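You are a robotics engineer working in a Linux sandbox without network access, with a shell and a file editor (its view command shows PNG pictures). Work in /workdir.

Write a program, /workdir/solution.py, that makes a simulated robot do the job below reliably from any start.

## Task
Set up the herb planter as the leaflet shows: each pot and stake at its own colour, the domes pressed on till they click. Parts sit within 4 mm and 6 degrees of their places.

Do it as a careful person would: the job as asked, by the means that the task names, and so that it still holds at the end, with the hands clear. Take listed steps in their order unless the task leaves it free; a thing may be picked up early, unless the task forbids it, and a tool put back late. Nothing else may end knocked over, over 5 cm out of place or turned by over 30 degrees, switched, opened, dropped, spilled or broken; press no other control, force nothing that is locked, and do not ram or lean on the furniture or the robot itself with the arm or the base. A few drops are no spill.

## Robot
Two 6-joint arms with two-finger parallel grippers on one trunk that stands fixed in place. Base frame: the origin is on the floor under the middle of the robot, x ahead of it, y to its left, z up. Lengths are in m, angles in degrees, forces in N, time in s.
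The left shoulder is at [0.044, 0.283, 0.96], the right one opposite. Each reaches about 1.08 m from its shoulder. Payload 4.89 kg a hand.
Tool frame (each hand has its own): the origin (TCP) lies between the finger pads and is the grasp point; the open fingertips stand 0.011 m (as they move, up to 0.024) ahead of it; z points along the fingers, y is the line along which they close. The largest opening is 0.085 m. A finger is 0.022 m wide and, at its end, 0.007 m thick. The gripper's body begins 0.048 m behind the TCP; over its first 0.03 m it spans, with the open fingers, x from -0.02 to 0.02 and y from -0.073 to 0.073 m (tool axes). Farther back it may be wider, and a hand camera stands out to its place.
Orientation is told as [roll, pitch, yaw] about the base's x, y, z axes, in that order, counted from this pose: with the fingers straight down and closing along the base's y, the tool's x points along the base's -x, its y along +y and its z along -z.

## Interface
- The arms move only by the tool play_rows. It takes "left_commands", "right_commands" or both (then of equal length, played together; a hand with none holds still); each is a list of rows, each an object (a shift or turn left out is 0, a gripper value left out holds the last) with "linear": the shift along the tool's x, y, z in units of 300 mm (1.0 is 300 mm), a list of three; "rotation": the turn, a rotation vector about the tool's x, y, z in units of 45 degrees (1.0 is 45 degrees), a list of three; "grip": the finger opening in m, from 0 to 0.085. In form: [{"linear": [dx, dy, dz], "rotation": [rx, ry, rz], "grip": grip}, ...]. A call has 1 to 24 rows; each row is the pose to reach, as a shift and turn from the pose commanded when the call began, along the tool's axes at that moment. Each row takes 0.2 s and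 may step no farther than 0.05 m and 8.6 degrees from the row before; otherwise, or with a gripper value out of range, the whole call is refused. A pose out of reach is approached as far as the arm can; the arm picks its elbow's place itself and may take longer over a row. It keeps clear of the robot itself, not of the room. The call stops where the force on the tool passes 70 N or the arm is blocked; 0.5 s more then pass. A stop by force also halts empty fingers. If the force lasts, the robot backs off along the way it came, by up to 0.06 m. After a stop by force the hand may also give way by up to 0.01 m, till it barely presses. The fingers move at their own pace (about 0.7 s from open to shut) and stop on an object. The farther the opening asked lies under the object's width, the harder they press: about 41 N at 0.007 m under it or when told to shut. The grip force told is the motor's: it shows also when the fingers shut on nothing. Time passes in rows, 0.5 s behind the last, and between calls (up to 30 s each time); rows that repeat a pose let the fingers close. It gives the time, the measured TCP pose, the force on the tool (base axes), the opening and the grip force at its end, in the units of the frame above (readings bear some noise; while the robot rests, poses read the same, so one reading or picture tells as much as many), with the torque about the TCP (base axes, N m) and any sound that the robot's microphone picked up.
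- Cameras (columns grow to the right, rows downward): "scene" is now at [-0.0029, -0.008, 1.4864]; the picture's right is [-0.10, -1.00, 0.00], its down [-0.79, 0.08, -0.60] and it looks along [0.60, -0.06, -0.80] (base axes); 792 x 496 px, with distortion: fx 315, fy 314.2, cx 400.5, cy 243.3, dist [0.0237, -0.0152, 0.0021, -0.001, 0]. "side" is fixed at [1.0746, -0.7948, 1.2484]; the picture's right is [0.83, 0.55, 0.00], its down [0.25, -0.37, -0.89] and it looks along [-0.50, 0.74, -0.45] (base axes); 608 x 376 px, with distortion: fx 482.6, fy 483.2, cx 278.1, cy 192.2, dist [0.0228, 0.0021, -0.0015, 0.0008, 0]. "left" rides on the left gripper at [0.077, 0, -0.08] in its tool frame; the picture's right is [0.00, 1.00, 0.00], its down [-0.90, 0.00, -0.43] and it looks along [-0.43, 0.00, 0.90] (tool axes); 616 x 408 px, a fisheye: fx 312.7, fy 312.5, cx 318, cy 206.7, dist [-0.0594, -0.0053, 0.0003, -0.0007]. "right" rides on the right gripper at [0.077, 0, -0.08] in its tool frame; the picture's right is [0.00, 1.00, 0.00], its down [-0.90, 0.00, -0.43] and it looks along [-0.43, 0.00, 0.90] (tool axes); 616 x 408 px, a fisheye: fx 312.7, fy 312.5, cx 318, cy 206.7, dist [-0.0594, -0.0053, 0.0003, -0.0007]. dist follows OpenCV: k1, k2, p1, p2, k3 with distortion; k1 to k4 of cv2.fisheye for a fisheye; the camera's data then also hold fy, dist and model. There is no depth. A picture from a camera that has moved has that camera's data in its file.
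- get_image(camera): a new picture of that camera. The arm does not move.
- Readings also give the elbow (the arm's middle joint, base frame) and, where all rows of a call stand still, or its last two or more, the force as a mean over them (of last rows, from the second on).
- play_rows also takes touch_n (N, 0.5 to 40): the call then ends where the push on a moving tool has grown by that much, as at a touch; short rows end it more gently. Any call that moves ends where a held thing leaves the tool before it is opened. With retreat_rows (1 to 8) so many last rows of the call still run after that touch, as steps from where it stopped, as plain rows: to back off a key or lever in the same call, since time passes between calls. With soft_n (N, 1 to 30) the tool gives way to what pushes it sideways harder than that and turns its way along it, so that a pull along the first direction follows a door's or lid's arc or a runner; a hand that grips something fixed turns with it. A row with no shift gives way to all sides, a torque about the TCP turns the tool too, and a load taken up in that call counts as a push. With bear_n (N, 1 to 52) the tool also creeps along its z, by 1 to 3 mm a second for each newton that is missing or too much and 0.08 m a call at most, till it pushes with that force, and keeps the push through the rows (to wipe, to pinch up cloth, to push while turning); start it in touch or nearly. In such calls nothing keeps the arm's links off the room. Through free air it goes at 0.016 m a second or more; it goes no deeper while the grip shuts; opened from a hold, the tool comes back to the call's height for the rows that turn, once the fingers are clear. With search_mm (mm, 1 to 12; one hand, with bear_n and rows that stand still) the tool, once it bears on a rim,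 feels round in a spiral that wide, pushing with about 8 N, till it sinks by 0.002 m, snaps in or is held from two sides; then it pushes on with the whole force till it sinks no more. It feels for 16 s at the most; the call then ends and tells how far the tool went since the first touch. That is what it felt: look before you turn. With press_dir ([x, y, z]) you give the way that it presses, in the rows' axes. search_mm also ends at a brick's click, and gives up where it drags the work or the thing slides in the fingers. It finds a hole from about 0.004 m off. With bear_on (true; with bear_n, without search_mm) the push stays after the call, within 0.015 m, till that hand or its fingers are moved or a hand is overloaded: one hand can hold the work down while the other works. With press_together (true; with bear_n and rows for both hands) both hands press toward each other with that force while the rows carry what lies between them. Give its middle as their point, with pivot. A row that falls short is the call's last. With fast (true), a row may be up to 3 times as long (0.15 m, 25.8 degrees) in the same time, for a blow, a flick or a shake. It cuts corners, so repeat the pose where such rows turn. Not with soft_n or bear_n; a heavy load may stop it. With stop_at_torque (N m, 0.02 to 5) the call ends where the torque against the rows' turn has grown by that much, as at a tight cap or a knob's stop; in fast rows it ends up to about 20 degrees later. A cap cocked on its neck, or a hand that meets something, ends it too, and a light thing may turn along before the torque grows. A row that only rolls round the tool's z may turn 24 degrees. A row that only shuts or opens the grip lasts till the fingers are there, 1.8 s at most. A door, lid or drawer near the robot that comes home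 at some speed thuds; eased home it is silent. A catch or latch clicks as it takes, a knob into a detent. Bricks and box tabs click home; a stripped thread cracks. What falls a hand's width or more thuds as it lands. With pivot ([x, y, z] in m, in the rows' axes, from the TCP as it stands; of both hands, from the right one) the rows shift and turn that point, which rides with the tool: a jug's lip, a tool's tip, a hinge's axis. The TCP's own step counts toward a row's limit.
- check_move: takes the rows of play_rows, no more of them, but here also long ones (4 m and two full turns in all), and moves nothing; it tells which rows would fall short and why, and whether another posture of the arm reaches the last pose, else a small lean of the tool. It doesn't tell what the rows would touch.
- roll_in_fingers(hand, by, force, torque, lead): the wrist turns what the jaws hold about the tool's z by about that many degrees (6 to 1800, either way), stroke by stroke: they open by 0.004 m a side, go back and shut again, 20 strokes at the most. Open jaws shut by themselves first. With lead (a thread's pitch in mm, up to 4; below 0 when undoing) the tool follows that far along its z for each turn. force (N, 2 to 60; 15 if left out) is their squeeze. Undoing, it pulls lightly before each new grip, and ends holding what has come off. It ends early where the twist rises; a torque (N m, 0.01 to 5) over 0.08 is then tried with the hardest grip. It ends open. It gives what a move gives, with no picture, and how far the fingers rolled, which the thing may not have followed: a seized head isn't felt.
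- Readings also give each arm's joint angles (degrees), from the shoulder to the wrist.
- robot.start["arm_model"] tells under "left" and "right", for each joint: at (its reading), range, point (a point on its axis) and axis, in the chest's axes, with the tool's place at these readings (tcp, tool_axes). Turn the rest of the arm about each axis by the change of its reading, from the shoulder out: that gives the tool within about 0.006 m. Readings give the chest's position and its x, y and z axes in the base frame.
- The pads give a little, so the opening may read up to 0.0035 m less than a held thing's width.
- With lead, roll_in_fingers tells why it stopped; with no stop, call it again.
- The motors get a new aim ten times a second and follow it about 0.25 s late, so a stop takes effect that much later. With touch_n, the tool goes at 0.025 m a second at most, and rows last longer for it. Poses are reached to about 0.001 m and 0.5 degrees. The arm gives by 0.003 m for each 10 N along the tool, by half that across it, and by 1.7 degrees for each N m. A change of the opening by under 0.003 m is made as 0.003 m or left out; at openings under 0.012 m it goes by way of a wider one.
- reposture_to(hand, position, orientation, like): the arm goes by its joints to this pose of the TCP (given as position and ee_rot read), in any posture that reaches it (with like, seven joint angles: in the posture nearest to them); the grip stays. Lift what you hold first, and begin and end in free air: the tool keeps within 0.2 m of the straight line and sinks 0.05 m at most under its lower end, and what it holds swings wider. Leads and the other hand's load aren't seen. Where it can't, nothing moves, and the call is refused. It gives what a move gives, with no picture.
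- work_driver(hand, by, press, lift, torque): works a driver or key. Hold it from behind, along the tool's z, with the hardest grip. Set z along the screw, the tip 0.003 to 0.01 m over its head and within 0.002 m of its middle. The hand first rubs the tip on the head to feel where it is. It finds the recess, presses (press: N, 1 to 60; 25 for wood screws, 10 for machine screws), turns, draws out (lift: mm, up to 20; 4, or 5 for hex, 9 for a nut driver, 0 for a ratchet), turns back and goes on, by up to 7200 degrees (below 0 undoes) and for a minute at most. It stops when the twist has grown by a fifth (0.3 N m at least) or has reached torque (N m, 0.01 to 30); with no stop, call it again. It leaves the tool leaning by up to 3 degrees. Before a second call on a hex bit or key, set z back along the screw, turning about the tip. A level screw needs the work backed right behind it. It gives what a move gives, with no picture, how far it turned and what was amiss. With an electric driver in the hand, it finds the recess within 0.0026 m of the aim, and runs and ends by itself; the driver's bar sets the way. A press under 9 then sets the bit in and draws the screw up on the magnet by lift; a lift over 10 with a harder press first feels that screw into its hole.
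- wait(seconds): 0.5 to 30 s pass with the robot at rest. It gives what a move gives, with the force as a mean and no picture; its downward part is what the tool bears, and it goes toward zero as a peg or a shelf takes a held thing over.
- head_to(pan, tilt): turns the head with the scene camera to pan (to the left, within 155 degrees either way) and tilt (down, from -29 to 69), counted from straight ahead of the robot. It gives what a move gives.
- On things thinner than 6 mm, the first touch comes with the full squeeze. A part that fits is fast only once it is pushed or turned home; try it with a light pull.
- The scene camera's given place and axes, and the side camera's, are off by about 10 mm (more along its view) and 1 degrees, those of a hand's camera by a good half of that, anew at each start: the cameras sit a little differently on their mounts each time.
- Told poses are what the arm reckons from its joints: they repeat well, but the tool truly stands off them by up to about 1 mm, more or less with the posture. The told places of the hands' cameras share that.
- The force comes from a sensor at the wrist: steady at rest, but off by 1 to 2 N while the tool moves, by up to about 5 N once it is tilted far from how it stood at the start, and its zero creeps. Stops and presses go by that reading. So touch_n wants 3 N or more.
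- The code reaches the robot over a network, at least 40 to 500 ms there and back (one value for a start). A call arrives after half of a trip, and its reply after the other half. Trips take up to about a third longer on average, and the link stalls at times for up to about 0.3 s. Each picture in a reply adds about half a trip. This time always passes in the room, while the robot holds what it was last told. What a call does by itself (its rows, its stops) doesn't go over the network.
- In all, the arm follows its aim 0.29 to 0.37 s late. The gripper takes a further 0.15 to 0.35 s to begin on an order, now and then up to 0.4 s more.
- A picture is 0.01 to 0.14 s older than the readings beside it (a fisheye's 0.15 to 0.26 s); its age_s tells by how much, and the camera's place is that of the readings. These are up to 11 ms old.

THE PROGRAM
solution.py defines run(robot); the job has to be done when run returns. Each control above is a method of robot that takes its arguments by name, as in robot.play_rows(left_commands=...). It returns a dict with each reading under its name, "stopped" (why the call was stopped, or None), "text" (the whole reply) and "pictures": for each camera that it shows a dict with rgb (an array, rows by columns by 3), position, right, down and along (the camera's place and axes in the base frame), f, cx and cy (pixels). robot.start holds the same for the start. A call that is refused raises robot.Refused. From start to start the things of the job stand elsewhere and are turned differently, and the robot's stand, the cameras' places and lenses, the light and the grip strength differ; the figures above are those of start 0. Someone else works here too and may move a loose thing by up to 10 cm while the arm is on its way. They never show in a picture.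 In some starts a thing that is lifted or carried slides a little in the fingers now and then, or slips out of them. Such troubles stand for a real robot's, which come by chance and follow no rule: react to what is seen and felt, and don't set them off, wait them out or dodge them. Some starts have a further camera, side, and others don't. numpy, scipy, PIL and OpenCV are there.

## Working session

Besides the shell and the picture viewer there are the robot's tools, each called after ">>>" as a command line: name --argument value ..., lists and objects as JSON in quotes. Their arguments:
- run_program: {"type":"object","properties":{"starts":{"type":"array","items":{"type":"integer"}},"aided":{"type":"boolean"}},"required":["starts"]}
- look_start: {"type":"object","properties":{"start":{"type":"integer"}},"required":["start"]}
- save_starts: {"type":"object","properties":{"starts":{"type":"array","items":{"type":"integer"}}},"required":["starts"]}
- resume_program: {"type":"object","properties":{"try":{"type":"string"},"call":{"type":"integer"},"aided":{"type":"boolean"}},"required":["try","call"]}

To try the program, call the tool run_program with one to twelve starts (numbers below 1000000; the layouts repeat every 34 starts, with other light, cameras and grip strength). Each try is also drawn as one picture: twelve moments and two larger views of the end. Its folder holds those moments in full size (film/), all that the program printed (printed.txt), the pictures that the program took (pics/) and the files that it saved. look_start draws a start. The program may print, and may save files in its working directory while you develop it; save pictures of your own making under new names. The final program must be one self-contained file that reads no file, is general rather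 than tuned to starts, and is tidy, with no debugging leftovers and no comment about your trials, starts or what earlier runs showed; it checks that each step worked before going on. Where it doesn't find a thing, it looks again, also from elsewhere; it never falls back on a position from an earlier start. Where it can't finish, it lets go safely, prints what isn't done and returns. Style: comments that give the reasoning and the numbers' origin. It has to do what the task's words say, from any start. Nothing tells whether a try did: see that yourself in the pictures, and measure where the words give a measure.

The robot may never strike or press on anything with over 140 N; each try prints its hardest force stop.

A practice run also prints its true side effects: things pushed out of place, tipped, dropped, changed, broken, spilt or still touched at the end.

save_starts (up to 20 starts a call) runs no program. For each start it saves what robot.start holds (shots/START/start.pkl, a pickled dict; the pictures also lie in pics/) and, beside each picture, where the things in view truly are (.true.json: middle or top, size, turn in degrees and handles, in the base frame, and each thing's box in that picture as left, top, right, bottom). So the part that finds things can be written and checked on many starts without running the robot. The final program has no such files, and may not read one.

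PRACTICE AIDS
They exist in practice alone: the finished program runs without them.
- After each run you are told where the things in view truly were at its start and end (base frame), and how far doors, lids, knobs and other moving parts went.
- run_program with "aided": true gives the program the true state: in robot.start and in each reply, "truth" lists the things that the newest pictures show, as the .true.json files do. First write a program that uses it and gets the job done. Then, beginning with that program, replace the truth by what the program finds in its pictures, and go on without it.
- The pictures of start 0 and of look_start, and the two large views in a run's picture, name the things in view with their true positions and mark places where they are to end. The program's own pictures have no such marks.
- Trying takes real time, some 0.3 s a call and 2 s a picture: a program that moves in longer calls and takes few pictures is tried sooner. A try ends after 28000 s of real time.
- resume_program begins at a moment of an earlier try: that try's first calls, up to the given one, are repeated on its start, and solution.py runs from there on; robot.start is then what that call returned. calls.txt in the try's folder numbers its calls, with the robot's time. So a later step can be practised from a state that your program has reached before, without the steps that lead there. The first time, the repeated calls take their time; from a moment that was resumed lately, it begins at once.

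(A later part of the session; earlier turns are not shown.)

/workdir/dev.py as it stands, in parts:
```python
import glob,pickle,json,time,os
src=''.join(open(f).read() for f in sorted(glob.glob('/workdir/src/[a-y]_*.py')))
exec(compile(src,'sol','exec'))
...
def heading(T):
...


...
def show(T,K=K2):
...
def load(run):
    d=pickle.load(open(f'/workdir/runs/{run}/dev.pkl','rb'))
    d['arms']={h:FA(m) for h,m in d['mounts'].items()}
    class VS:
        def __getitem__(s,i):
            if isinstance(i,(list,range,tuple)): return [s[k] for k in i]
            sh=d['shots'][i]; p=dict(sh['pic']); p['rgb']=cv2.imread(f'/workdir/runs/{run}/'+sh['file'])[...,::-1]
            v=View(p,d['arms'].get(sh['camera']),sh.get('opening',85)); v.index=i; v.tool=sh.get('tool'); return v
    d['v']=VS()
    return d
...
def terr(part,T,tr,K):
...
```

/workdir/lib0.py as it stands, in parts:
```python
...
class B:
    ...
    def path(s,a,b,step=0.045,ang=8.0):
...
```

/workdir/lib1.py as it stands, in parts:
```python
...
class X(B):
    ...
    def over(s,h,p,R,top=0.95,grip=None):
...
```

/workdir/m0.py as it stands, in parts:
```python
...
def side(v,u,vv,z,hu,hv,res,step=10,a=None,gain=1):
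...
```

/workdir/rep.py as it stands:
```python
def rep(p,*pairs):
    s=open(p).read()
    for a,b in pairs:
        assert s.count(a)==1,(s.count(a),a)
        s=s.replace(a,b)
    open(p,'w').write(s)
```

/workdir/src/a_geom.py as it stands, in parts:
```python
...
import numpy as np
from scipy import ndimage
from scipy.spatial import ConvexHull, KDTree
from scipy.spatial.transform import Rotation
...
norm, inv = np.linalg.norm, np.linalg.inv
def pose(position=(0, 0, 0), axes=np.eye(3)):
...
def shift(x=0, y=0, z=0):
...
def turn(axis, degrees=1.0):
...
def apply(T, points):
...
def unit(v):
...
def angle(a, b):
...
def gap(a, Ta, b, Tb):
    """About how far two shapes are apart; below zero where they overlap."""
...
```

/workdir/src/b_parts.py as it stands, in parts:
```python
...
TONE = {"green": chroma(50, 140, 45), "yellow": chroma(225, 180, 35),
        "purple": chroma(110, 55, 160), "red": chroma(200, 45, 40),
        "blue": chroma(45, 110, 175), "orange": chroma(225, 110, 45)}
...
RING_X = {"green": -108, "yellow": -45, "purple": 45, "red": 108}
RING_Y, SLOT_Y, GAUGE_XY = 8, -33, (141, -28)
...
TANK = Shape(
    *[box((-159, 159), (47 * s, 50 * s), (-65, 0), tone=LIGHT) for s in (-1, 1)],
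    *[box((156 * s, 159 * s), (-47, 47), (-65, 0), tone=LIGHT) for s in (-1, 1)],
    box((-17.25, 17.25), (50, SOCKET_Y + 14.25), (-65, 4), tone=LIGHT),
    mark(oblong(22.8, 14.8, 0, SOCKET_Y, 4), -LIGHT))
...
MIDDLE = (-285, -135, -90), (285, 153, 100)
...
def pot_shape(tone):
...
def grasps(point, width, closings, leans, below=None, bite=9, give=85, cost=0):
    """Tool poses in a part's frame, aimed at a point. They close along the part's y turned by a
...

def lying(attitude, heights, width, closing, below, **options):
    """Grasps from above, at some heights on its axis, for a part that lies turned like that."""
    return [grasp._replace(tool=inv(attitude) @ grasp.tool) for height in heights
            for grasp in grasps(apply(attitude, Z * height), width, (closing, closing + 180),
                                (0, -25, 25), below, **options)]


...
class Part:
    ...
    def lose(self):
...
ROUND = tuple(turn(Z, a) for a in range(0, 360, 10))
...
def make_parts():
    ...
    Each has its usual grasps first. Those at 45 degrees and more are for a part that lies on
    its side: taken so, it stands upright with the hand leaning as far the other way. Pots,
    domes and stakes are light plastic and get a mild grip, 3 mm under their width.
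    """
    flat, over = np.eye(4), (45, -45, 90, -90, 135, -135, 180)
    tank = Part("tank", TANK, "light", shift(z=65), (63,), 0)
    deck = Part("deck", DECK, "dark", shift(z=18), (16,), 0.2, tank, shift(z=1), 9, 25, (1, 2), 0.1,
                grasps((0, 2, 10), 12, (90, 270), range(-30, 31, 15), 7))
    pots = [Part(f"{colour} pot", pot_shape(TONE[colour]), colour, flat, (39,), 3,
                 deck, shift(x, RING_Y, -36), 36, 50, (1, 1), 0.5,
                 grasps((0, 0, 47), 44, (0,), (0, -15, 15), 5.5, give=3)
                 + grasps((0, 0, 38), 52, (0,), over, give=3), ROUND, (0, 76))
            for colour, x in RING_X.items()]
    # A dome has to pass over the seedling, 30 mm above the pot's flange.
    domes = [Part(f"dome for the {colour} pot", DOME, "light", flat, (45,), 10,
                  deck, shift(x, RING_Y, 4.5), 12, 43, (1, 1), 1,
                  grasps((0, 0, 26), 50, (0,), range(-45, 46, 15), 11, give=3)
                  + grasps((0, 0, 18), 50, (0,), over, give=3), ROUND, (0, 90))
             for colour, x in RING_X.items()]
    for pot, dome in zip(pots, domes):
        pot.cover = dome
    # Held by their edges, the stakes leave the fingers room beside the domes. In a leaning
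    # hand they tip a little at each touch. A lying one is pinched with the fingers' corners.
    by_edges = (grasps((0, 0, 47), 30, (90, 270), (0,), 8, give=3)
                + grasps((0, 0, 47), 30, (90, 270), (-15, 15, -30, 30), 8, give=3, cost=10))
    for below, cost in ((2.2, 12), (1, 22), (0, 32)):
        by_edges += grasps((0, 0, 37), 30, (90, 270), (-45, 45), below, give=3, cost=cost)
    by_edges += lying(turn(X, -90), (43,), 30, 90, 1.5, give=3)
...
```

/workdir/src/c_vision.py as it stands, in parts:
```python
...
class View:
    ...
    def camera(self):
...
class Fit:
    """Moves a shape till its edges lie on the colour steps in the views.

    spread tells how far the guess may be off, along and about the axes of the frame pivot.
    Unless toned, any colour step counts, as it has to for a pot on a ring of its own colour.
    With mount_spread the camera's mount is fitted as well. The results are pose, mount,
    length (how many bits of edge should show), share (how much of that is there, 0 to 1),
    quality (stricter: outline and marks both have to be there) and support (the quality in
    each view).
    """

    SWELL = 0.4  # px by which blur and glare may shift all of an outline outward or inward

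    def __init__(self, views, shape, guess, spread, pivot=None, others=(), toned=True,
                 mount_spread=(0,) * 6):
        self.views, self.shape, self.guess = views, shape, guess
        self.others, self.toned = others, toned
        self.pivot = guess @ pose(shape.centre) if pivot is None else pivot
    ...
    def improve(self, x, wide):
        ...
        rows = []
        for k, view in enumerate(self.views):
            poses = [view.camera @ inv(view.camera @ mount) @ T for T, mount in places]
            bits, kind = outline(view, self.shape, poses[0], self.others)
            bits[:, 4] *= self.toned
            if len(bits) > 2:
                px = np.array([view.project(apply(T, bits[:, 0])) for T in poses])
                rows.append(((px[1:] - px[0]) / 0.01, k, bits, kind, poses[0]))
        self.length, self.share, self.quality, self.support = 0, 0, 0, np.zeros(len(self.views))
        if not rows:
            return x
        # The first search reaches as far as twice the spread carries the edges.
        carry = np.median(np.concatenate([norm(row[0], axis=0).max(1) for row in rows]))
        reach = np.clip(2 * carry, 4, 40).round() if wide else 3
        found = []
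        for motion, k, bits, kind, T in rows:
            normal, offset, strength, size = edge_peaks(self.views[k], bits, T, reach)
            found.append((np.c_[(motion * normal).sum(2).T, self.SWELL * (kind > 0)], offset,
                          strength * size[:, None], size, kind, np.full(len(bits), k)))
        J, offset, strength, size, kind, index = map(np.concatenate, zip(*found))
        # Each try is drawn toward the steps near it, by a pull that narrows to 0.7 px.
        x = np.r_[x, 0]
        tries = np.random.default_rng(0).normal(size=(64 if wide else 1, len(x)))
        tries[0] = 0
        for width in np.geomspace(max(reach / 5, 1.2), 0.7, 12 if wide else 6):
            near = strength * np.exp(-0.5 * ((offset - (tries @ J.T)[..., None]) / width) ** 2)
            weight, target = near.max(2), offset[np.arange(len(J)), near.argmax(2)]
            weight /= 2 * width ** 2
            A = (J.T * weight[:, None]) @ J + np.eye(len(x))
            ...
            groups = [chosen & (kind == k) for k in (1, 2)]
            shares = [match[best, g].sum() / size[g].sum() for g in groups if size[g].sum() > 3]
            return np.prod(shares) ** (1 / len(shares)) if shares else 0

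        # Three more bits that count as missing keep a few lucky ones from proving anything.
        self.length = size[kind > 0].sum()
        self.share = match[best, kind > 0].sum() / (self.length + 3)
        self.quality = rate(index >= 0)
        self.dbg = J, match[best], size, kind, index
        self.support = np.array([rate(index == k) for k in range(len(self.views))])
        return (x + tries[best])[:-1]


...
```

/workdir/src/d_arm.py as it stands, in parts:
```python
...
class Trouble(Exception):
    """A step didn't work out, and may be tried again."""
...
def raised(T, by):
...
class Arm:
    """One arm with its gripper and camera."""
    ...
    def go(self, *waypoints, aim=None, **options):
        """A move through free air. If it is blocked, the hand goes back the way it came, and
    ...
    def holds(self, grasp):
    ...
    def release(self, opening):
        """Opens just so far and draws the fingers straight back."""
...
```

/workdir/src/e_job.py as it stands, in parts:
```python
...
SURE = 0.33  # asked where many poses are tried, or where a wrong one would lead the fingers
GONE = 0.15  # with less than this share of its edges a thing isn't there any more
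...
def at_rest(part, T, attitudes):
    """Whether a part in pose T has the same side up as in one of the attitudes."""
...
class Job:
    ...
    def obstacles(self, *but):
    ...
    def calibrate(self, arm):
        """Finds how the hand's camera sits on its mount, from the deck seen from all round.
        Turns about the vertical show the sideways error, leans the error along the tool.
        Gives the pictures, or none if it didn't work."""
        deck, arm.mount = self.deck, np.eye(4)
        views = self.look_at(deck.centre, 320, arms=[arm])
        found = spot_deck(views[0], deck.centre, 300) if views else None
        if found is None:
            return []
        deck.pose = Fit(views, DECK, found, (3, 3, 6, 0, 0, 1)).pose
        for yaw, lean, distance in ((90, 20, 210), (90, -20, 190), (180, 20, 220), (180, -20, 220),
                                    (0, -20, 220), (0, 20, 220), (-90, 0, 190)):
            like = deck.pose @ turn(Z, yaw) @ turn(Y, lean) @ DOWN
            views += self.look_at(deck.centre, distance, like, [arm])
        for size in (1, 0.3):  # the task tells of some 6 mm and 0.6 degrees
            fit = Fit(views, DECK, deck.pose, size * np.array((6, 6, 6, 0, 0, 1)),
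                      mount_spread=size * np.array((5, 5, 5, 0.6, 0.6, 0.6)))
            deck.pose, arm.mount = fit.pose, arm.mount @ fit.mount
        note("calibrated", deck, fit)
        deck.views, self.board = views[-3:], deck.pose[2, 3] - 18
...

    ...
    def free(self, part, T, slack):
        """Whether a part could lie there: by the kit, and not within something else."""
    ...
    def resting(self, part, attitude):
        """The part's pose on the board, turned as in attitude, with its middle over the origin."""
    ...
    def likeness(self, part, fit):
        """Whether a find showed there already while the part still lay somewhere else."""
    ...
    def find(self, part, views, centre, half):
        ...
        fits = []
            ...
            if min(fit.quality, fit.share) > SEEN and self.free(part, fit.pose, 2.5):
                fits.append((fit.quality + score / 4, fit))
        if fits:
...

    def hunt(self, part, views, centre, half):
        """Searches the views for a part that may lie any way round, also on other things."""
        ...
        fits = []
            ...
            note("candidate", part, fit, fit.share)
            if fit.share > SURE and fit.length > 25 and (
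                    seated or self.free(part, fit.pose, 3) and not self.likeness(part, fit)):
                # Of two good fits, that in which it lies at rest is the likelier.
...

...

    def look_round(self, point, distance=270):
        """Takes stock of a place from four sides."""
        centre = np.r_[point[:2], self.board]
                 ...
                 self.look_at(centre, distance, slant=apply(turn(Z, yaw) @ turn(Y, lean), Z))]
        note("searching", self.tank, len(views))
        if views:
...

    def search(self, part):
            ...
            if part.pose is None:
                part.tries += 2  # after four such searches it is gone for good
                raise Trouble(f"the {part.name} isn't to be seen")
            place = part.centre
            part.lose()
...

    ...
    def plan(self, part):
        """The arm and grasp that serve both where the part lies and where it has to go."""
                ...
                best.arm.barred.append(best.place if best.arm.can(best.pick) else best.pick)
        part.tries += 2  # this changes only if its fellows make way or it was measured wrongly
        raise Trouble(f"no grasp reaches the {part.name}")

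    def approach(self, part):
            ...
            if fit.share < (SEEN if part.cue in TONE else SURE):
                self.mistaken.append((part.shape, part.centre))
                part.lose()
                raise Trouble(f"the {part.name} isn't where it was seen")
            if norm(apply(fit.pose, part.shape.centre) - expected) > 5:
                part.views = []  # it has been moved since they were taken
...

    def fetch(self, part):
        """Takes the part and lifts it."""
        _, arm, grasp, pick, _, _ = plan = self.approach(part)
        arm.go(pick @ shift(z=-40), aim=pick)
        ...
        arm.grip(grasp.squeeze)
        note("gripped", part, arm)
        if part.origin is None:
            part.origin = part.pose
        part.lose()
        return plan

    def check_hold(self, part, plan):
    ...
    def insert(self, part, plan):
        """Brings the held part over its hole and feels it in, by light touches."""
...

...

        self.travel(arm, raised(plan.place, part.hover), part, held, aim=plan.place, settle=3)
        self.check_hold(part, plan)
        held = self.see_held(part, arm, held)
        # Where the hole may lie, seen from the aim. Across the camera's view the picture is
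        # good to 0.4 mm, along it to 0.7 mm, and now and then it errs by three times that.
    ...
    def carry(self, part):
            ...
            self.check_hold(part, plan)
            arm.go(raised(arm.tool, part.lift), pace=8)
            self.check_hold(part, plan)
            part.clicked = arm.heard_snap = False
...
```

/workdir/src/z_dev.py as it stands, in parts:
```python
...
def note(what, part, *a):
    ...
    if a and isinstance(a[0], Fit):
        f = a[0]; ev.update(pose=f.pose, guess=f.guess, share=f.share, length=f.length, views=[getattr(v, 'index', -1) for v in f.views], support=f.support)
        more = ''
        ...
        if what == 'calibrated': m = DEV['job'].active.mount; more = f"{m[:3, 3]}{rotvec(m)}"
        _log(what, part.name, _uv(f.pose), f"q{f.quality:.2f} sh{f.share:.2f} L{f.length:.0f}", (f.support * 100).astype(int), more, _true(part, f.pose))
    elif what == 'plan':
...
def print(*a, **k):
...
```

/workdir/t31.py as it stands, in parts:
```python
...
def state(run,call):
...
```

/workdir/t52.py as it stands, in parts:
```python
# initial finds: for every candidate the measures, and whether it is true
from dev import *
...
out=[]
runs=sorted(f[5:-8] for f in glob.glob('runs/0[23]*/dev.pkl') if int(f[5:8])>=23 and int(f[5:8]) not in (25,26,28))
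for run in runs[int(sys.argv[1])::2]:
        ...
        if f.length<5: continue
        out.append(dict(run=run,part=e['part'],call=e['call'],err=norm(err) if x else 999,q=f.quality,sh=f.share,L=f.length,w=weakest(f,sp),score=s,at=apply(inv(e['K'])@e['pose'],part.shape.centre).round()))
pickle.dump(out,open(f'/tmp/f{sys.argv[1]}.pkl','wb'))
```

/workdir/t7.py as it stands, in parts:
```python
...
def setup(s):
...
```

```bash
cd /workdir; cat > /tmp/e1.py <<'EOF'
import sys; sys.path.insert(0,'/workdir')
from rep import rep
rep('src/a_geom.py',("from scipy import ndimage\n","from scipy import linalg, ndimage\n"))
rep('src/c_vision.py',
('''    quality (stricter: outline and marks both have to be there) and support (the quality in
    each view).
''','''    quality (stricter: outline and marks both have to be there), support (the quality in each
    view) and pinned (the share of just those edges that tell a shift in the direction in which
    it is worst: a long stripe passes for a bar's sides, but it has no ends).
'''),
('''        self.length, self.share, self.quality, self.support = 0, 0, 0, np.zeros(len(self.views))
''','''        self.length = self.share = self.quality = self.pinned = 0
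        self.support = np.zeros(len(self.views))
'''),
('''            found.append((np.c_[(motion * normal).sum(2).T, self.SWELL * (kind > 0)], offset,
                          strength * size[:, None], size, kind, np.full(len(bits), k)))
        J, offset, strength, size, kind, index = map(np.concatenate, zip(*found))
''','''            across = unit(np.cross(bits[:, 1], apply(inv(T), self.views[k].camera[:3, 3]) - bits[:, 0]))
            found.append((np.c_[(motion * normal).sum(2).T, self.SWELL * (kind > 0)], offset,
                          strength * size[:, None], size, kind, across, np.full(len(bits), k)))
        J, offset, strength, size, kind, across, index = map(np.concatenate, zip(*found))
'''),
('''        self.dbg = J, match[best], size, kind, index
''','''        there, due = ((across.T * weight * (kind > 0)) @ across for weight in (match[best], size))
        self.pinned = max(0, linalg.eigvalsh(there, due + np.eye(3))[0])
'''))
rep('src/e_job.py',("fits.append((fit.quality + score / 4, fit))","fits.append(((fit.quality * fit.pinned) ** 0.5 + score / 4, fit))"))
rep('src/z_dev.py',('q{f.quality:.2f} sh','q{f.quality:.2f} p{f.pinned:.2f} sh'),("share=f.share, length","share=f.share, pinned=f.pinned, length"))
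EOF
python /tmp/e1.py; sed -i 's/w=weakest(f,sp)/w=f.pinned/' t52.py; export OMP_NUM_THREADS=1; (timeout 560 python t52.py 0 & timeout 560 python t52.py 1; wait); python t53.py
```

```text
no true 027_start31 dome for the red pot
now
    dome 231 [(0.07, '31_start9'), (0.08, '23_start28'), (0.08, '23_start9'), (0.08, '24_start9')]
    mast 60 [(-0.02, '31_start106'), (0.02, '23_start14'), (0.06, '23_start28'), (0.07, '23_start29')]
    lamp 55 [(0.14, '23_start14'), (0.14, '24_start26'), (0.16, '31_start106'), (0.18, '23_start29')]
    stake 27 [(0.16, '30_start119'), (0.17, '24_start25'), (0.19, '27_start1'), (0.2, '31_start21')]
    pot 2 [(0.0, '23_start9'), (0.4, '27_start31')]
w
    dome 231 [(0.07, '24_start9'), (0.08, '23_start9'), (0.08, '24_start9'), (0.08, '31_start9')]
    mast 60 [(0.12, '23_start9'), (0.19, '24_start9'), (0.19, '27_start32'), (0.19, '31_start106')]
    lamp 55 [(0.22, '24_start26'), (0.27, '23_start14'), (0.28, '27_start4'), (0.29, '31_start116')]
    stake 27 [(0.08, '23_start15'), (0.08, '27_start1'), (0.08, '27_start2'), (0.08, '30_start119')]
    pot 2 [(0.09, '23_start9'), (0.33, '27_start31')]
sqrt
    dome 231 [(0.1, '23_start9'), (0.1, '24_start9'), (0.11, '23_start9'), (0.11, '23_start9')]
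    mast 60 [(0.14, '31_start106'), (0.15, '23_start28'), (0.15, '23_start9'), (0.19, '31_start9')]
    lamp 55 [(0.19, '24_start26'), (0.22, '23_start14'), (0.25, '27_start4'), (0.25, '31_start116')]
    stake 27 [(0.12, '30_start119'), (0.13, '27_start1'), (0.15, '23_start15'), (0.16, '23_start14')]
    pot 2 [(0.06, '23_start9'), (0.37, '27_start31')]
sqrt,/2
    dome 231 [(0.12, '27_start7'), (0.13, '23_start0'), (0.13, '23_start0'), (0.13, '27_start32')]
    mast 60 [(0.11, '23_start9'), (0.16, '23_start28'), (0.16, '31_start106'), (0.18, '31_start9')]
    lamp 55 [(0.21, '24_start26'), (0.24, '23_start14'), (0.27, '31_start116'), (0.28, '27_start4')]
    stake 27 [(0.0, '30_start119'), (0.02, '27_start1'), (0.03, '27_start2'), (0.04, '23_start14')]
    pot 2 [(0.13, '23_start9'), (0.41, '27_start31')]
sqrt,/1
    dome 231 [(0.08, '24_start17'), (0.11, '24_start17'), (0.12, '27_start7'), (0.12, '27_start7')]
    mast 60 [(0.01, '23_start9'), (0.16, '24_start9'), (0.16, '31_start9'), (0.18, '23_start28')]
    lamp 55 [(0.26, '24_start26'), (0.29, '23_start14'), (0.32, '31_start116'), (0.33, '27_start4')]
    stake 27 [(-0.24, '30_start119'), (-0.23, '27_start2'), (-0.19, '23_start14'), (-0.19, '27_start1')]
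    pot 2 [(0.26, '23_start9'), (0.49, '27_start31')]
pot true w [0.14 0.26 0.42] score [0.26 0.28 0.42]
dome true w [0.21 0.25 0.31] score [0.1  0.17 0.28]
stake true w [0.14 0.21 0.35] score [0.07 0.1  0.56]
gauge true w [0.11 0.23 0.46] score [0.66 0.68 0.76]
mast true w [0.28 0.33 0.41] score [0.12 0.16 0.26]
lamp true w [0.35 0.38 0.52] score [0.74 0.8  0.84]
```

```bash
cd /workdir; cat > t54.py <<'EOF'
# replay hunts after slips; keep every candidate with its measures and its error
from t31 import *
out=[]
def replay(run,call,idx):
    d,j,P,K,ev=state(run,call); part=P[ev['part']]; part.pose=None; part.placed=False
    first=[e for e in d['events'] if e['what']=='plan'][0]
    fo=[e for e in d['events'] if e['what']=='found' and e['part']!='tank'][0]
    j.before=d['v'][range(fo['shot']-7,fo['shot']+1)]; part.origin=first['poses'][part.name]
    views=d['v'][idx]; tr=[t for i in idx for t in d['shots'][i]['truth'] or []]
    if not tr: return
    c=np.mean([v.camera[:3,3]+v.camera[:3,2]*(j.board-v.camera[2,3])/v.camera[2,2] for v in views],0)
    rests=[j.resting(part,turn(X,t)) for t in part.stands]
    def note(w,p,f=None,*a):
        if w=='candidate' and f.share>.2 and f.length>25:
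            e,x=terr(p,f.pose,tr,K)
            out.append(dict(run=run,call=call,part=p.name,sh=f.share,p=f.pinned,q=f.quality,L=f.length,free=j.free(p,f.pose,3),like=f.share>SURE and j.likeness(p,f),usual=at_rest(p,f.pose,(p.rest,*rests)),err=norm(e) if x else 999,tilt=(angle(f.pose[:3,2],Z),x and x['tilt'])))
    Job.hunt.__globals__['note']=note
    j.hunt(part,views,c,220)
jobs=[]
for run in sorted(f[5:-8] for f in glob.glob('runs/0[23]*/dev.pkl') if int(f[5:8])>=20):
    d=pickle.load(open(f'runs/{run}/dev.pkl','rb')); E=d['events']; seen=0
    if not any(e['what']=='calibrated' for e in E): continue
    for i,e in enumerate(E[:-1]):
        if e['what']=='trouble' and e['poses'][e['part']] is None:
            s=[x for x in E[i:] if x['what']=='searching']
            if s and s[0]['shot']-e['shot']==4 and seen<2: seen+=1; jobs.append((run,e['call'],range(e['shot']+1,s[0]['shot']+1)))
print(len(jobs))
for job in jobs[int(sys.argv[1])::2]:
    try: replay(*job)
    except Exception as x: print(job,'failed',repr(x))
    pickle.dump(out,open(f'/tmp/h{sys.argv[1]}.pkl','wb'))
EOF
export OMP_NUM_THREADS=1; (timeout 570 python t54.py 0 & timeout 570 python t54.py 1; wait)
cat > t55.py <<'EOF'
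import pickle,numpy as np,collections
O=pickle.load(open('/tmp/h0.pkl','rb'))+pickle.load(open('/tmp/h1.pkl','rb'))
G=collections.defaultdict(list)
for o in O:
    if o['free'] and not o['like']: G[o['run'],o['call'],o['part']].append(o)
fs=(lambda o:(o['sh']-.15)*o['L']**.5*(1.3 if o['usual'] else 1), lambda o:((o['sh']*o['p'])**.5-.15)*o['L']**.5*(1.3 if o['usual'] else 1))
for k,L in sorted(G.items()):
    T=[o for o in L if o['err']<8]; F=[o for o in L if o['err']>=15]; s=''
    for f in fs:
        t=max(T,key=f,default=None); g=max([o for o in F if o['sh']>.33],key=f,default=None)
        s+=' | '+' '.join('   -  ' if o is None else f"{f(o):.1f}({o['sh']:.2f},{o['p']:.2f})" for o in (t,g))
    print(k[0][1:],k[1],k[2][:10],s)
EOF
python t55.py
```

```text
28
28
23_start15 111 green pot  | 5.8(0.51,0.39)    -   | 4.7(0.51,0.39)    -  
23_start15 178 yellow pot  | 7.8(0.56,0.43)    -   | 6.6(0.56,0.43)    -  
23_start9 134 yellow pot  | 7.0(0.61,0.50) 7.0(0.50,0.42) | 6.1(0.61,0.50) 6.1(0.50,0.42)
24_start17 126 yellow pot  | 12.4(0.73,0.67)    -   | 11.7(0.73,0.67)    -  
24_start17 164 purple pot  | 9.9(0.62,0.56)    -   | 9.3(0.62,0.56)    -  
24_start18 228 dome for t  | 5.4(0.46,0.39)    -   | 4.8(0.46,0.39)    -  
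24_start21 95 deck  | 29.7(0.72,0.69) 10.6(0.62,0.57) | 29.0(0.72,0.69) 10.0(0.62,0.57)
24_start21 149 yellow pot  | 7.6(0.55,0.44)    -   | 6.6(0.55,0.45)    -  
24_start25 105 green pot  | 9.3(0.59,0.51)    -   | 8.3(0.59,0.51)    -  
24_start26 151 red pot  | 11.5(0.71,0.61)    -   | 10.4(0.71,0.61)    -  
24_start27 290 purple sta  | 3.3(0.53,0.41)    -   | 2.8(0.53,0.41)    -  
24_start9 132 yellow pot  | 10.5(0.67,0.57)    -   | 9.5(0.67,0.57)    -  
27_start21 229 dome for t  | 3.7(0.36,0.31)    -   | 3.2(0.36,0.31)    -  
27_start21 389 mast  | 8.9(0.57,0.48) 6.4(0.46,0.10) | 7.9(0.57,0.48) 1.6(0.42,0.12)
27_start30 164 dome for t  | 5.6(0.47,0.38)    -   | 4.8(0.47,0.38)    -  
27_start31 228 dome for t  |    -      -   |    -      -  
30_start114 96 deck  | 29.3(0.72,0.70) 12.0(0.70,0.67) | 28.8(0.72,0.70) 11.6(0.70,0.67)
30_start114 174 yellow pot  | 11.9(0.72,0.60)    -   | 10.6(0.72,0.60)    -  
30_start115 201 dome for t  | 5.8(0.66,0.55)    -   | 5.2(0.66,0.55)    -  
30_start116 215 dome for t  | 5.0(0.43,0.37)    -   | 4.4(0.43,0.37)    -  
30_start117 150 red pot  | 11.4(0.70,0.59)    -   | 10.2(0.70,0.59)    -  
31_start111 241 dome for t  | 7.0(0.55,0.47)    -   | 6.3(0.55,0.47)    -  
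31_start15 311 purple sta  | 3.8(0.60,0.48)    -   | 3.3(0.60,0.48)    -  
31_start15 416 mast  | 9.9(0.59,0.47) 7.4(0.48,0.08) | 8.5(0.59,0.47) 1.5(0.47,0.10)
31_start21 160 red pot  | 10.8(0.67,0.54)    -   | 9.4(0.67,0.54)    -  
31_start21 183 red pot  | 6.6(0.69,0.64)    -   | 6.3(0.69,0.64)    -  
31_start5 96 deck  | 28.6(0.71,0.68) 11.1(0.65,0.62) | 27.8(0.71,0.68) 10.7(0.65,0.62)
31_start5 234 dome for t  | 4.5(0.41,0.36)    -   | 4.0(0.41,0.36)    -  
```

```bash
cd /workdir; cat > /tmp/e2.py <<'EOF'
import sys; sys.path.insert(0,'/workdir')
from rep import rep
rep('src/e_job.py',
("            if fit.share > SURE and fit.length > 25 and (\n","            if fit.share > SURE and fit.pinned > GONE and fit.length > 25 and (\n"),
('''    def look_round(self, point, distance=270):
''','''    def doubt(self, part, why):
        """Gives up where a part seemed to be, so that it is looked for afresh. After two
        doubts that place is passed over, till the part has turned up nowhere else."""
        self.mistaken.append((part.shape, part.centre))
        part.lose()
        raise Trouble(why)

    def look_round(self, point, distance=270):
'''),
('''                part.tries += 2  # after four such searches it is gone for good
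''','''                part.tries += 2  # after four such searches it is gone for good
                self.mistaken = []
'''),
('''        part.tries += 2  # this changes only if its fellows make way or it was measured wrongly
        raise Trouble(f"no grasp reaches the {part.name}")
''','''        part.tries += 1  # this changes only if its fellows make way or it was measured wrongly
        self.doubt(part, f"no grasp reaches the {part.name}")
'''),
('''                self.mistaken.append((part.shape, part.centre))
                part.lose()
                raise Trouble(f"the {part.name} isn't where it was seen")
''','''                self.doubt(part, f"the {part.name} isn't where it was seen")
'''),
('''        """Takes the part and lifts it."""
''','''        """Takes the part in the fingers."""
'''),
('''        note("gripped", part, arm)
''','''        note("gripped", part, arm)
        if not arm.holds(grasp):
            arm.barred.append(pick)
            arm.release(grasp.width + 16)
            self.doubt(part, f"the fingers didn't get hold of the {part.name}")
'''),
('''            self.check_hold(part, plan)
            arm.go(raised(arm.tool, part.lift), pace=8)
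''','''            arm.go(raised(arm.tool, part.lift), pace=8)
'''))
EOF
python /tmp/e2.py; grep -n "found red\|no grasp\|MOVED cress" runs/031_start21/log.txt | head; python t31.py 031_start21 196; cat t7.py
```

```text
49:[84 154s p24] found red pot [-221.0   -8.0  751.3] t0.1 y43.9 q0.68 sh0.67 L114 [68 66]  ERR[0.2 0.2 0.3] t0 y0
154:[84 154s p24] found red stake [-259.6  214.9  751.5] t0.1 y-179.9 q0.72 sh0.65 L31 [70 69 75]  ERR[ 0.8 -0.1  0.5] t0 y0
222:[129 253s p31] MOVED cress seedling pot [-221.0   -8.0  786.0] -> [-140.0  -25.0  786.0] t0 y7
301:[172 334s p42] found red pot [-140.4  -25.1  751.1] t0.3 y46.1 q0.67 sh0.67 L258 [75 64 66 62]  ERR[ 0.3 -0.3  0.1] t0 y7
309:[186 388s p43] MOVED cress seedling pot [-140.0  -25.0  786.0] -> [ 50.0  57.0 781.0] t127 y114
370:[195 404s p47] found red pot [ 24.6  43.6 801.5] t127.3 y101.1 q0.70 sh0.69 L153 [73 65 71 67]  ERR[-0.7 -0.1 -0.7] t127 y114
371:[195 404s p47] PRINT no grasp reaches the red pot
383:[208 458s p51] PRINT no grasp reaches the red pot
394:[221 500s p55] PRINT no grasp reaches the red pot
405:[234 542s p59] PRINT no grasp reaches the red pot
red pot [ 24.64  43.64 801.45] r[103.61 106.33  69.93]
left [11.72  0.   38.  ] 52 strain [inf inf inf inf inf inf inf inf inf inf] room [np.float64(-33.0), np.float64(-19.7), np.float64(-17.3), np.float64(-64.7), np.float64(-16.3), np.float64(-15.0), np.float64(-31.9), np.float64(-63.6), np.float64(-61.3), np.float64(-7.3)] goal inf
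right [11.72  0.   38.  ] 52 strain [6.88 4.84 3.08 3.12 3.15 3.18 3.21 3.22 3.23 3.23] room [np.float64(-33.1), np.float64(-19.7), np.float64(-17.3), np.float64(-19.8), np.float64(-16.3), np.float64(-15.0), np.float64(-8.3), np.float64(-9.0), np.float64(-10.2), np.float64(-7.3)] goal inf
left [-11.72   0.    38.  ] 52 strain [0.55 2.68 5.78  inf  inf  inf  inf  inf  inf  inf] room [np.float64(-33.1), np.float64(-19.7), np.float64(-17.3), np.float64(-64.2), np.float64(-16.3), np.float64(-15.0), np.float64(-31.2), np.float64(-9.0), np.float64(-61.2), np.float64(-7.3)] goal inf
right [-11.72   0.    38.  ] 52 strain [4.51 2.37 0.52 0.48 0.45 0.42 0.39 0.38 0.37 0.37] room [np.float64(-33.0), np.float64(-19.7), np.float64(-17.3), np.float64(-19.8), np.float64(-16.3), np.float64(-15.0), np.float64(-8.3), np.float64(-9.0), np.float64(-10.2), np.float64(-7.3)] goal inf
left [ 8.29  0.   29.71] 52 strain [2.41 2.61 2.77 2.91 3.04 3.15 3.25 3.34  inf  inf  inf  inf 3.36 3.23 3.06 2.18] room [np.float64(-17.8), np.float64(-12.6), np.float64(-11.3), np.float64(-10.2), np.float64(-14.2), np.float64(-10.2), np.float64(-9.4), np.float64(-8.1), np.float64(-6.3), np.float64(-5.6), np.float64(-5.6), np.float64(-6.6), np.float64(-4.1), np.float64(-4.7), np.float64(-7.6), np.float64(-34.4)] goal inf
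right [ 8.29  0.   29.71] 52 strain [3.38 3.31 3.24 3.18 3.1  3.03 2.95 2.86 2.76 2.65 2.52 2.37 2.2  2.01 1.8   inf] room [np.float64(-17.8), np.float64(-12.6), np.float64(-11.3), np.float64(-10.2), np.float64(-14.2), np.float64(-10.2), np.float64(-9.4), np.float64(-8.1), np.float64(-6.3), np.float64(-5.6), np.float64(-5.6), np.float64(-6.6), np.float64(-4.1), np.float64(-4.7), np.float64(-7.6), np.float64(-31.7)] goal inf
left [-8.29  0.   29.71] 52 strain [1.41 1.19 0.99 0.83 0.69 0.56 0.45 0.35 0.26 0.17 0.08 0.02 0.12 0.24 0.37 0.54] room [np.float64(-34.5), np.float64(-17.9), np.float64(-12.6), np.float64(-11.3), np.float64(-10.2), np.float64(-14.2), np.float64(-10.2), np.float64(-9.4), np.float64(-8.1), np.float64(-6.3), np.float64(-5.6), np.float64(-5.6), np.float64(-6.6), np.float64(-4.1), np.float64(-4.7), np.float64(-7.6)] goal inf
right [-8.29  0.   29.71] 52 strain [0.15 0.22 0.29 0.36 0.42 0.5  0.57 0.65 0.74 0.84 0.95 1.08 1.23 1.4  1.59 1.8 ] room [np.float64(-31.6), np.float64(-17.8), np.float64(-12.6), np.float64(-11.3), np.float64(-10.2), np.float64(-14.2), np.float64(-10.2), np.float64(-9.4), np.float64(-8.1), np.float64(-6.3), np.float64(-5.6), np.float64(-5.6), np.float64(-6.6), np.float64(-4.1), np.float64(-4.7), np.float64(-7.6)] goal inf
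left [ 0.    0.   26.28] 52 strain [2.07 2.27 2.47 2.67 2.87 3.07 3.27  inf  inf 3.33 3.13 2.93 2.73 2.53 2.33 2.13 1.93 1.73 1.53 1.33 1.13 0.93 0.73 0.53 0.33 0.13 0.07 0.27 0.47 0.67 0.87 1.07 1.27
 1.47 1.67 1.87] room [np.float64(-22.9), np.float64(-22.9), np.float64(-22.9), np.float64(-22.9), np.float64(-22.9), np.float64(-22.9), np.float64(-22.9), np.float64(-22.9), np.float64(-22.9), np.float64(-22.9), np.float64(-22.9), np.float64(-22.9), np.float64(-22.9), np.float64(-22.9), np.float64(-22.9), np.float64(-22.9), np.float64(-22.9), np.float64(-22.9), np.float64(-22.9), np.float64(-22.9), np.float64(-22.9), np.float64(-22.9), np.float64(-22.9), np.float64(-22.9), np.float64(-22.9), np.float64(-22.9), np.float64(-22.9), np.float64(-22.9), np.float64(-22.9), np.float64(-22.9), np.float64(-22.9), np.float64(-22.9), np.float64(-22.9), np.float64(-22.9), np.float64(-22.9), np.float64(-22.9)] goal inf
right [ 0.    0.   26.28] 52 strain [2.95 3.15 3.35  inf  inf 3.25 3.05 2.85 2.65 2.45 2.25 2.05 1.85 1.65 1.45 1.25 1.05 0.85 0.65 0.45 0.25 0.05 0.15 0.35 0.55 0.75 0.95 1.15 1.35 1.55 1.75 1.95 2.15
 2.35 2.55 2.75] room [np.float64(-5.7), np.float64(-3.9), np.float64(-1.2), np.float64(-1.2), np.float64(-4.2), np.float64(-11.2), np.float64(-13.4), np.float64(-15.3), np.float64(-15.8), np.float64(-13.7), np.float64(-10.4), np.float64(-6.6), np.float64(-6.3), np.float64(-5.9), np.float64(-6.5), np.float64(-6.0), np.float64(-6.2), np.float64(-6.4), np.float64(-5.7), np.float64(-3.9), np.float64(-1.2), np.float64(-1.3), np.float64(-4.2), np.float64(-11.2), np.float64(-13.4), np.float64(-15.3), np.float64(-15.8), np.float64(-13.7), np.float64(-10.4), np.float64(-6.6), np.float64(-6.7), np.float64(-5.9), np.float64(-6.5), np.float64(-6.0), np.float64(-6.2), np.float64(-6.4)]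 goal inf
from dev import *
import dev
from truth import truth
class R: pass
NAMES = {'green': 'basil', 'yellow': 'dill', 'purple': 'thyme', 'red': 'cress'}
def setup(s):
    r=R(); r.start=pickle.load(open(f'shots/{s}/start.pkl','rb')); J=Job(r); T=truth(s); J.board=751
    dk=[x for x in T if x['name']=='pot deck'][0]; K=pose(np.multiply(dk['centre'],1e3)*[1,1,0])@turn(Z,dk['yaw'])
    domes=[x for x in T if 'dome' in x['name']]
    for p in J.parts:
        n=p.name.split()
        if n[0]=='tank': p.pose=K@shift(0,132,816); continue
        key = {'deck': 'pot deck', 'gauge': 'water gauge', 'mast': 'lamp mast', 'lamp': 'grow lamp','dome':'x'}.get(n[0]) or NAMES[n[0]] + (' seedling pot' if n[1] == 'pot' else ' stake')
        x=domes.pop() if key=='x' else [x for x in T if x['name']==key][0]
        c=np.array({'pot': (0, 0, 35), 'deck': (0, 0, 4)}.get(n[-1] if n[0] != 'dome' else '', p.shape.centre),float)
        p.pose=pose(np.multiply(x['centre'],1e3))@turn(Z,x['yaw'])@(turn(X,90) if n[0]=='mast' else np.eye(4))@shift(*-c)
    return J,K
if __name__=='__main__':
  import sys
  for s in map(int,sys.argv[1:]):
    J,K=setup(s); out=[]; t=time.time()
    def note(w,p,cost,arm,g,a,b,final): out.append(f"{p.name[:6]}:{arm.side[0]}{cost:.0f}/{angle(a[:3,2],-Z):.0f}")
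    Job.plan.__globals__['note']=note; Arm.can=lambda *a:True; Job.park=lambda *a:None
    J.holders=[p.pose for p in J.parts if p.holder]; J.kit=J.tank.pose
    for p in J.parts[1:]:
        try: J.active=J.plan(p).arm
        except Trouble as e: out.append(str(e).upper())
        p.pose=p.goal
    print(s,f'{time.time()-t:.0f}s',' '.join(out))
```

```bash
cd /workdir; grep -h "gripped" runs/031_*/log.txt | awk '{n=$5" "$6; for(i=1;i<=NF;i++) if($i=="op") print n,$(i+1)}' | sed 's/green\|yellow\|purple\|red//' | sed 's/\[.*\] //; s/\[[-0-9.]*//' | sort | uniq -c | awk '{k=$2; if(!(k in lo)||$NF<lo[k])lo[k]=$NF; if($NF>hi[k])hi[k]=$NF} END{for(k in lo)print k,lo[k],hi[k]}'; cat > t56.py <<'EOF'
# kinematic test: parts that lie close against the tank's walls, any way round
import t48
from t48 import *
def case(seed):
    rng=np.random.default_rng(seed); s=int(rng.choice([0,0,1,9,13,21,22,28,rng.integers(34)])); J,K=setup(s)
    Arm.can=lambda *a:True
    J.holders=[p.pose for p in J.parts if p.holder]; J.kit=J.tank.pose
    J.spots=[apply(J.kit,apply(inv(J.kit),p.centre).clip(*MIDDLE))[:2] for p in J.parts[2:] if 0 in p.stands and abs(p.pose[2,3]-J.board)<3]
    k=rng.choice(['pot','pot','dome','stake']); part=rng.choice([p for p in J.parts[1:] if kind(p)==k])
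    for p in J.parts[1:]:
        if p is not part and p.step<=part.step: p.pose=p.goal; p.placed=True
    tilt=rng.choice({'pot':(0,76,76,76,100,127,150),'dome':(0,90,90,180,20),'stake':(-90,)}[k])
    for _ in range(100):
        R=turn(Z,rng.uniform(0,360))@J.resting(part,turn(X,tilt)); x=rng.uniform(-150,150); g=rng.choice([0,0,3,8])
        for y in np.arange(-120,-50,.5):
            T=shift(*apply(J.kit,(x,y,0))[:2])@R
            if gap(part.shape,T,TANK,J.kit)<g+.5: break
        if all(gap(part.shape,T,*o)>-.5 for o in J.obstacles(part)): break
    part.pose=T; part.strayed=True; out=[]; head=heading(inv(J.kit)@T@turn(Y,-90))
    def go(arm,*w,**k): arm.tool=w[-1]
    Arm.go=go; Arm.look=lambda a:None
    t=time.time(); ok=False
    for n in range(6):
        try: pl=J.plan(part)
        except Trouble as e: out.append('NOGRASP'); break
        held=inv(pl.grasp.tool); part.pose=pl.place@held; out.append(f"{pl.arm.side[0]}{pl.cost:.0f}:w{pl.grasp.width:.0f}:{angle(part.pose[:3,2],Z):.0f}")
        if pl.final: ok=True; break
    print(seed,'L',s,k,tilt,f'x{x:.0f} g{g} h{head:.0f}',' '.join(out),'' if ok else 'FAIL',f'{time.time()-t:.0f}s',flush=True)
if __name__=='__main__':
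    for seed in map(int,sys.argv[1:]): case(seed)
EOF
export OMP_NUM_THREADS=1; (timeout 550 python t56.py $(seq 0 2 47) > /tmp/a0 & timeout 550 python t56.py $(seq 1 2 47) >/tmp/a1; wait); sort -k4,4 -k5,5n /tmp/a0 /tmp/a1
```

```text
gauge 13.4 14.0
pot 43.1 44.2
deck 11.9 12.2
mast 22.0 22.1
lamp 25.9 34.0
dome 49.1 50.4
stake 29.9 30.1
14 L 28 dome 0 x42 g3 h-50 l5:w50:0  3s
22 L 9 dome 20 x-12 g0 h145 l11:w50:0  3s
6 L 13 dome 20 x146 g0 h45 l6:w50:0  2s
0 L 21 dome 90 x94 g0 h-39 r25:w50:0  2s
15 L 22 dome 90 x21 g0 h-29 r34:w50:0  3s
26 L 13 dome 90 x94 g0 h167 NOGRASP FAIL 40s
29 L 0 dome 90 x-111 g3 h50 r40:w50:90 r14:w50:0  31s
37 L 22 dome 90 x-54 g0 h-152 l33:w50:0  3s
42 L 22 dome 90 x-122 g8 h-154 r19:w50:0  1s
45 L 21 dome 90 x3 g8 h-113 r18:w50:0  1s
47 L 22 dome 90 x140 g0 h-8 NOGRASP FAIL 38s
7 L 21 dome 90 x-60 g8 h36 r37:w50:90 r17:w50:0  23s
34 L 0 pot 0 x-5 g0 h-81 r4:w44:0  1s
17 L 28 pot 76 x-86 g3 h43 l39:w52:76 l19:w52:0 l6:w44:0  20s
19 L 9 pot 76 x-57 g0 h-68 l18:w52:0 l4:w44:0  6s
2 L 1 pot 76 x30 g8 h-12 NOGRASP FAIL 10s
21 L 28 pot 76 x39 g3 h-58 l18:w52:0 l5:w44:0  6s
23 L 22 pot 76 x46 g0 h-4 NOGRASP FAIL 15s
3 L 0 pot 76 x-122 g8 h165 NOGRASP FAIL 15s
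36 L 0 pot 76 x55 g8 h100 r24:w52:76 r13:w52:0 r1:w44:0  25s
38 L 13 pot 76 x130 g3 h138 l37:w52:76 l19:w52:0 l6:w44:0  13s
40 L 22 pot 76 x57 g8 h-24 NOGRASP FAIL 10s
46 L 17 pot 76 x130 g0 h179 NOGRASP FAIL 12s
5 L 28 pot 76 x-134 g3 h13 NOGRASP FAIL 11s
8 L 1 pot 76 x111 g0 h-121 r16:w52:0 r0:w44:0  7s
31 L 18 pot 100 x53 g3 h125 l37:w52:100 l28:w52:0 l0:w44:0  37s
43 L 21 pot 100 x26 g0 h-103 l20:w52:0 l0:w44:0  5s
10 L 26 pot 127 x4 g8 h9 NOGRASP FAIL 17s
28 L 28 pot 127 x-135 g8 h-78 l29:w52:76 l20:w52:0 l5:w44:0  15s
33 L 9 pot 127 x27 g8 h2 NOGRASP FAIL 15s
39 L 13 pot 127 x24 g0 h20 NOGRASP FAIL 12s
18 L 9 pot 150 x141 g0 h-60 l36:w52:76 l19:w52:0 l4:w44:0  17s
20 L 1 pot 150 x-27 g0 h143 NOGRASP FAIL 12s
27 L 22 pot 150 x129 g0 h71 NOGRASP FAIL 11s
1 L 13 stake -90 x135 g0 h142 NOGRASP FAIL 38s
11 L 0 stake -90 x-141 g0 h-8 r19:w56:90 r37:w30:0  27s
12 L 1 stake -90 x-96 g3 h-157 NOGRASP FAIL 65s
13 L 28 stake -90 x-72 g0 h22 l35:w56:90 l48:w30:0  33s
16 L 21 stake -90 x-46 g0 h169 r20:w56:90 l55:w30:0  29s
24 L 1 stake -90 x2 g0 h-18 NOGRASP FAIL 71s
25 L 0 stake -90 x-40 g0 h-147 NOGRASP FAIL 64s
30 L 1 stake -90 x28 g0 h168 r20:w56:90 l44:w30:0  29s
32 L 0 stake -90 x-53 g3 h-89 r43:w30:0  2s
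35 L 9 stake -90 x134 g0 h67 NOGRASP FAIL 44s
4 L 24 stake -90 x-126 g0 h126 NOGRASP FAIL 59s
41 L 22 stake -90 x98 g0 h-180 r20:w56:90 l44:w30:0  25s
44 L 0 stake -90 x141 g3 h-79 r41:w30:0  1s
9 L 28 stake -90 x83 g3 h-53 l40:w30:0  1s
```

```bash
cd /workdir; cat > /tmp/e3.py <<'EOF'
import sys; sys.path.insert(0,'/workdir')
from rep import rep
rep('src/b_parts.py',
('''def lying(attitude, heights, width, closing, below, **options):
''','''def lying(attitude, heights, width, closing, below, leans=(0, -25, 25), **options):
'''),
('''            for grasp in grasps(apply(attitude, Z * height), width, (closing, closing + 180),
                                (0, -25, 25), below, **options)]
''','''            for grasp in grasps(apply(attitude, Z * height), width, (closing, closing + 180),
                                leans, below, **options)]
'''),
('''    pots = [Part(f"{colour} pot", pot_shape(TONE[colour]), colour, flat, (39,), 3,
                 deck, shift(x, RING_Y, -36), 36, 50, (1, 1), 0.5,
                 grasps((0, 0, 47), 44, (0,), (0, -15, 15), 5.5, give=3)
                 + grasps((0, 0, 38), 52, (0,), over, give=3), ROUND, (0, 76))
            for colour, x in RING_X.items()]
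''','''    # A pot that lies along a wall leaves no room for a finger at its side. It is taken by its
    # foot, or from end to end by the top 6 mm, which keeps the fingers off the seedling.
    for_pots = (grasps((0, 0, 47), 44, (0,), (0, -15, 15), 5.5, give=3)
                + grasps((0, 0, 38), 52, (0,), over, give=3)
                + grasps((0, 0, 10), 40, (0,), over[2:], give=3, cost=10)
                + lying(turn(X, 95), (27,), 54, 0, -13.3, (0,), give=3, cost=30))
    pots = [Part(f"{colour} pot", pot_shape(TONE[colour]), colour, flat, (39,), 3,
                 deck, shift(x, RING_Y, -36), 36, 50, (1, 1), 0.5, for_pots, ROUND, (0, 76))
            for colour, x in RING_X.items()]
'''),
('''                  + grasps((0, 0, 18), 50, (0,), over, give=3), ROUND, (0, 90))
''','''                  + grasps((0, 0, 18), 50, (0,), over, give=3)
                  + lying(turn(X, 90), (21,), 42, 0, -12, (0,), give=3, cost=30), ROUND, (0, 90))
'''))
EOF
python /tmp/e3.py; export OMP_NUM_THREADS=1; F=$(grep -h FAIL /tmp/a0 /tmp/a1 | grep -v stake | cut -d' ' -f1); set -- $F; (timeout 550 python t56.py ${@:1:7} > /tmp/b0 & timeout 550 python t56.py ${@:8} >/tmp/b1; wait); sort -k4,4 -k5,5n /tmp/b0 /tmp/b1; cat > t57.py <<'EOF'
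from t31 import *
d,j,P,K,ev=state(sys.argv[1],int(sys.argv[2])); part=P[sys.argv[3]]; part.strayed=True
for n in range(5):
    t=time.time(); pl=j.plan(part); part.pose=pl.place@inv(pl.grasp.tool)
    print(pl.arm.side,round(pl.cost),pl.grasp.width,pl.grasp.tool[:3,2],'lean',angle(pl.pick[:3,2],-Z).round(),angle(pl.place[:3,2],-Z).round(),show(part.pose,K),f'{time.time()-t:.0f}s')
    if pl.final: break
EOF
python t57.py 031_start21 196 "red pot"
```

```text
26 L 13 dome 90 x94 g0 h167 l36:w42:90 l23:w50:0  19s
47 L 22 dome 90 x140 g0 h-8 r34:w42:90 r17:w50:0  21s
2 L 1 pot 76 x30 g8 h-12 r36:w54:76 r14:w52:0 r1:w44:0  22s
23 L 22 pot 76 x46 g0 h-4 r36:w54:76 r14:w52:0 r1:w44:0  25s
3 L 0 pot 76 x-122 g8 h165 r35:w54:76 r15:w52:0 r1:w44:0  24s
40 L 22 pot 76 x57 g8 h-24 r36:w54:76 r14:w52:0 r1:w44:0  22s
46 L 17 pot 76 x130 g0 h179 r43:w54:76 r14:w52:0 r1:w44:0  22s
5 L 28 pot 76 x-134 g3 h13 l38:w54:76 l19:w52:0 l5:w44:0  17s
10 L 26 pot 127 x4 g8 h9 r36:w40:76 r13:w52:0 r1:w44:0  23s
33 L 9 pot 127 x27 g8 h2 l38:w54:76 l19:w52:0 l4:w44:0  21s
39 L 13 pot 127 x24 g0 h20 l38:w54:76 l19:w52:0 l4:w44:0  17s
20 L 1 pot 150 x-27 g0 h143 l46:w40:76 l16:w52:0 l0:w44:0  32s
27 L 22 pot 150 x129 g0 h71 l46:w40:76 l16:w52:0 l1:w44:0  27s
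right 38 54 [ 0.   -1.    0.09] lean 46.0 19.0 [-246.26  -14.86  767.26] r[52.28 68.44 87.6 ] 22s
right 14 52 [ 0.71  0.   -0.71] lean 32.0 45.0 [-221.33   82.06  750.86] r[ 0.   -0.   85.25] 5s
right 0 44 [ 0.  0. -1.] lean 0.0 0.0 [108.37 140.63 780.95] r[ 0.19  0.04 50.15] 0s
```

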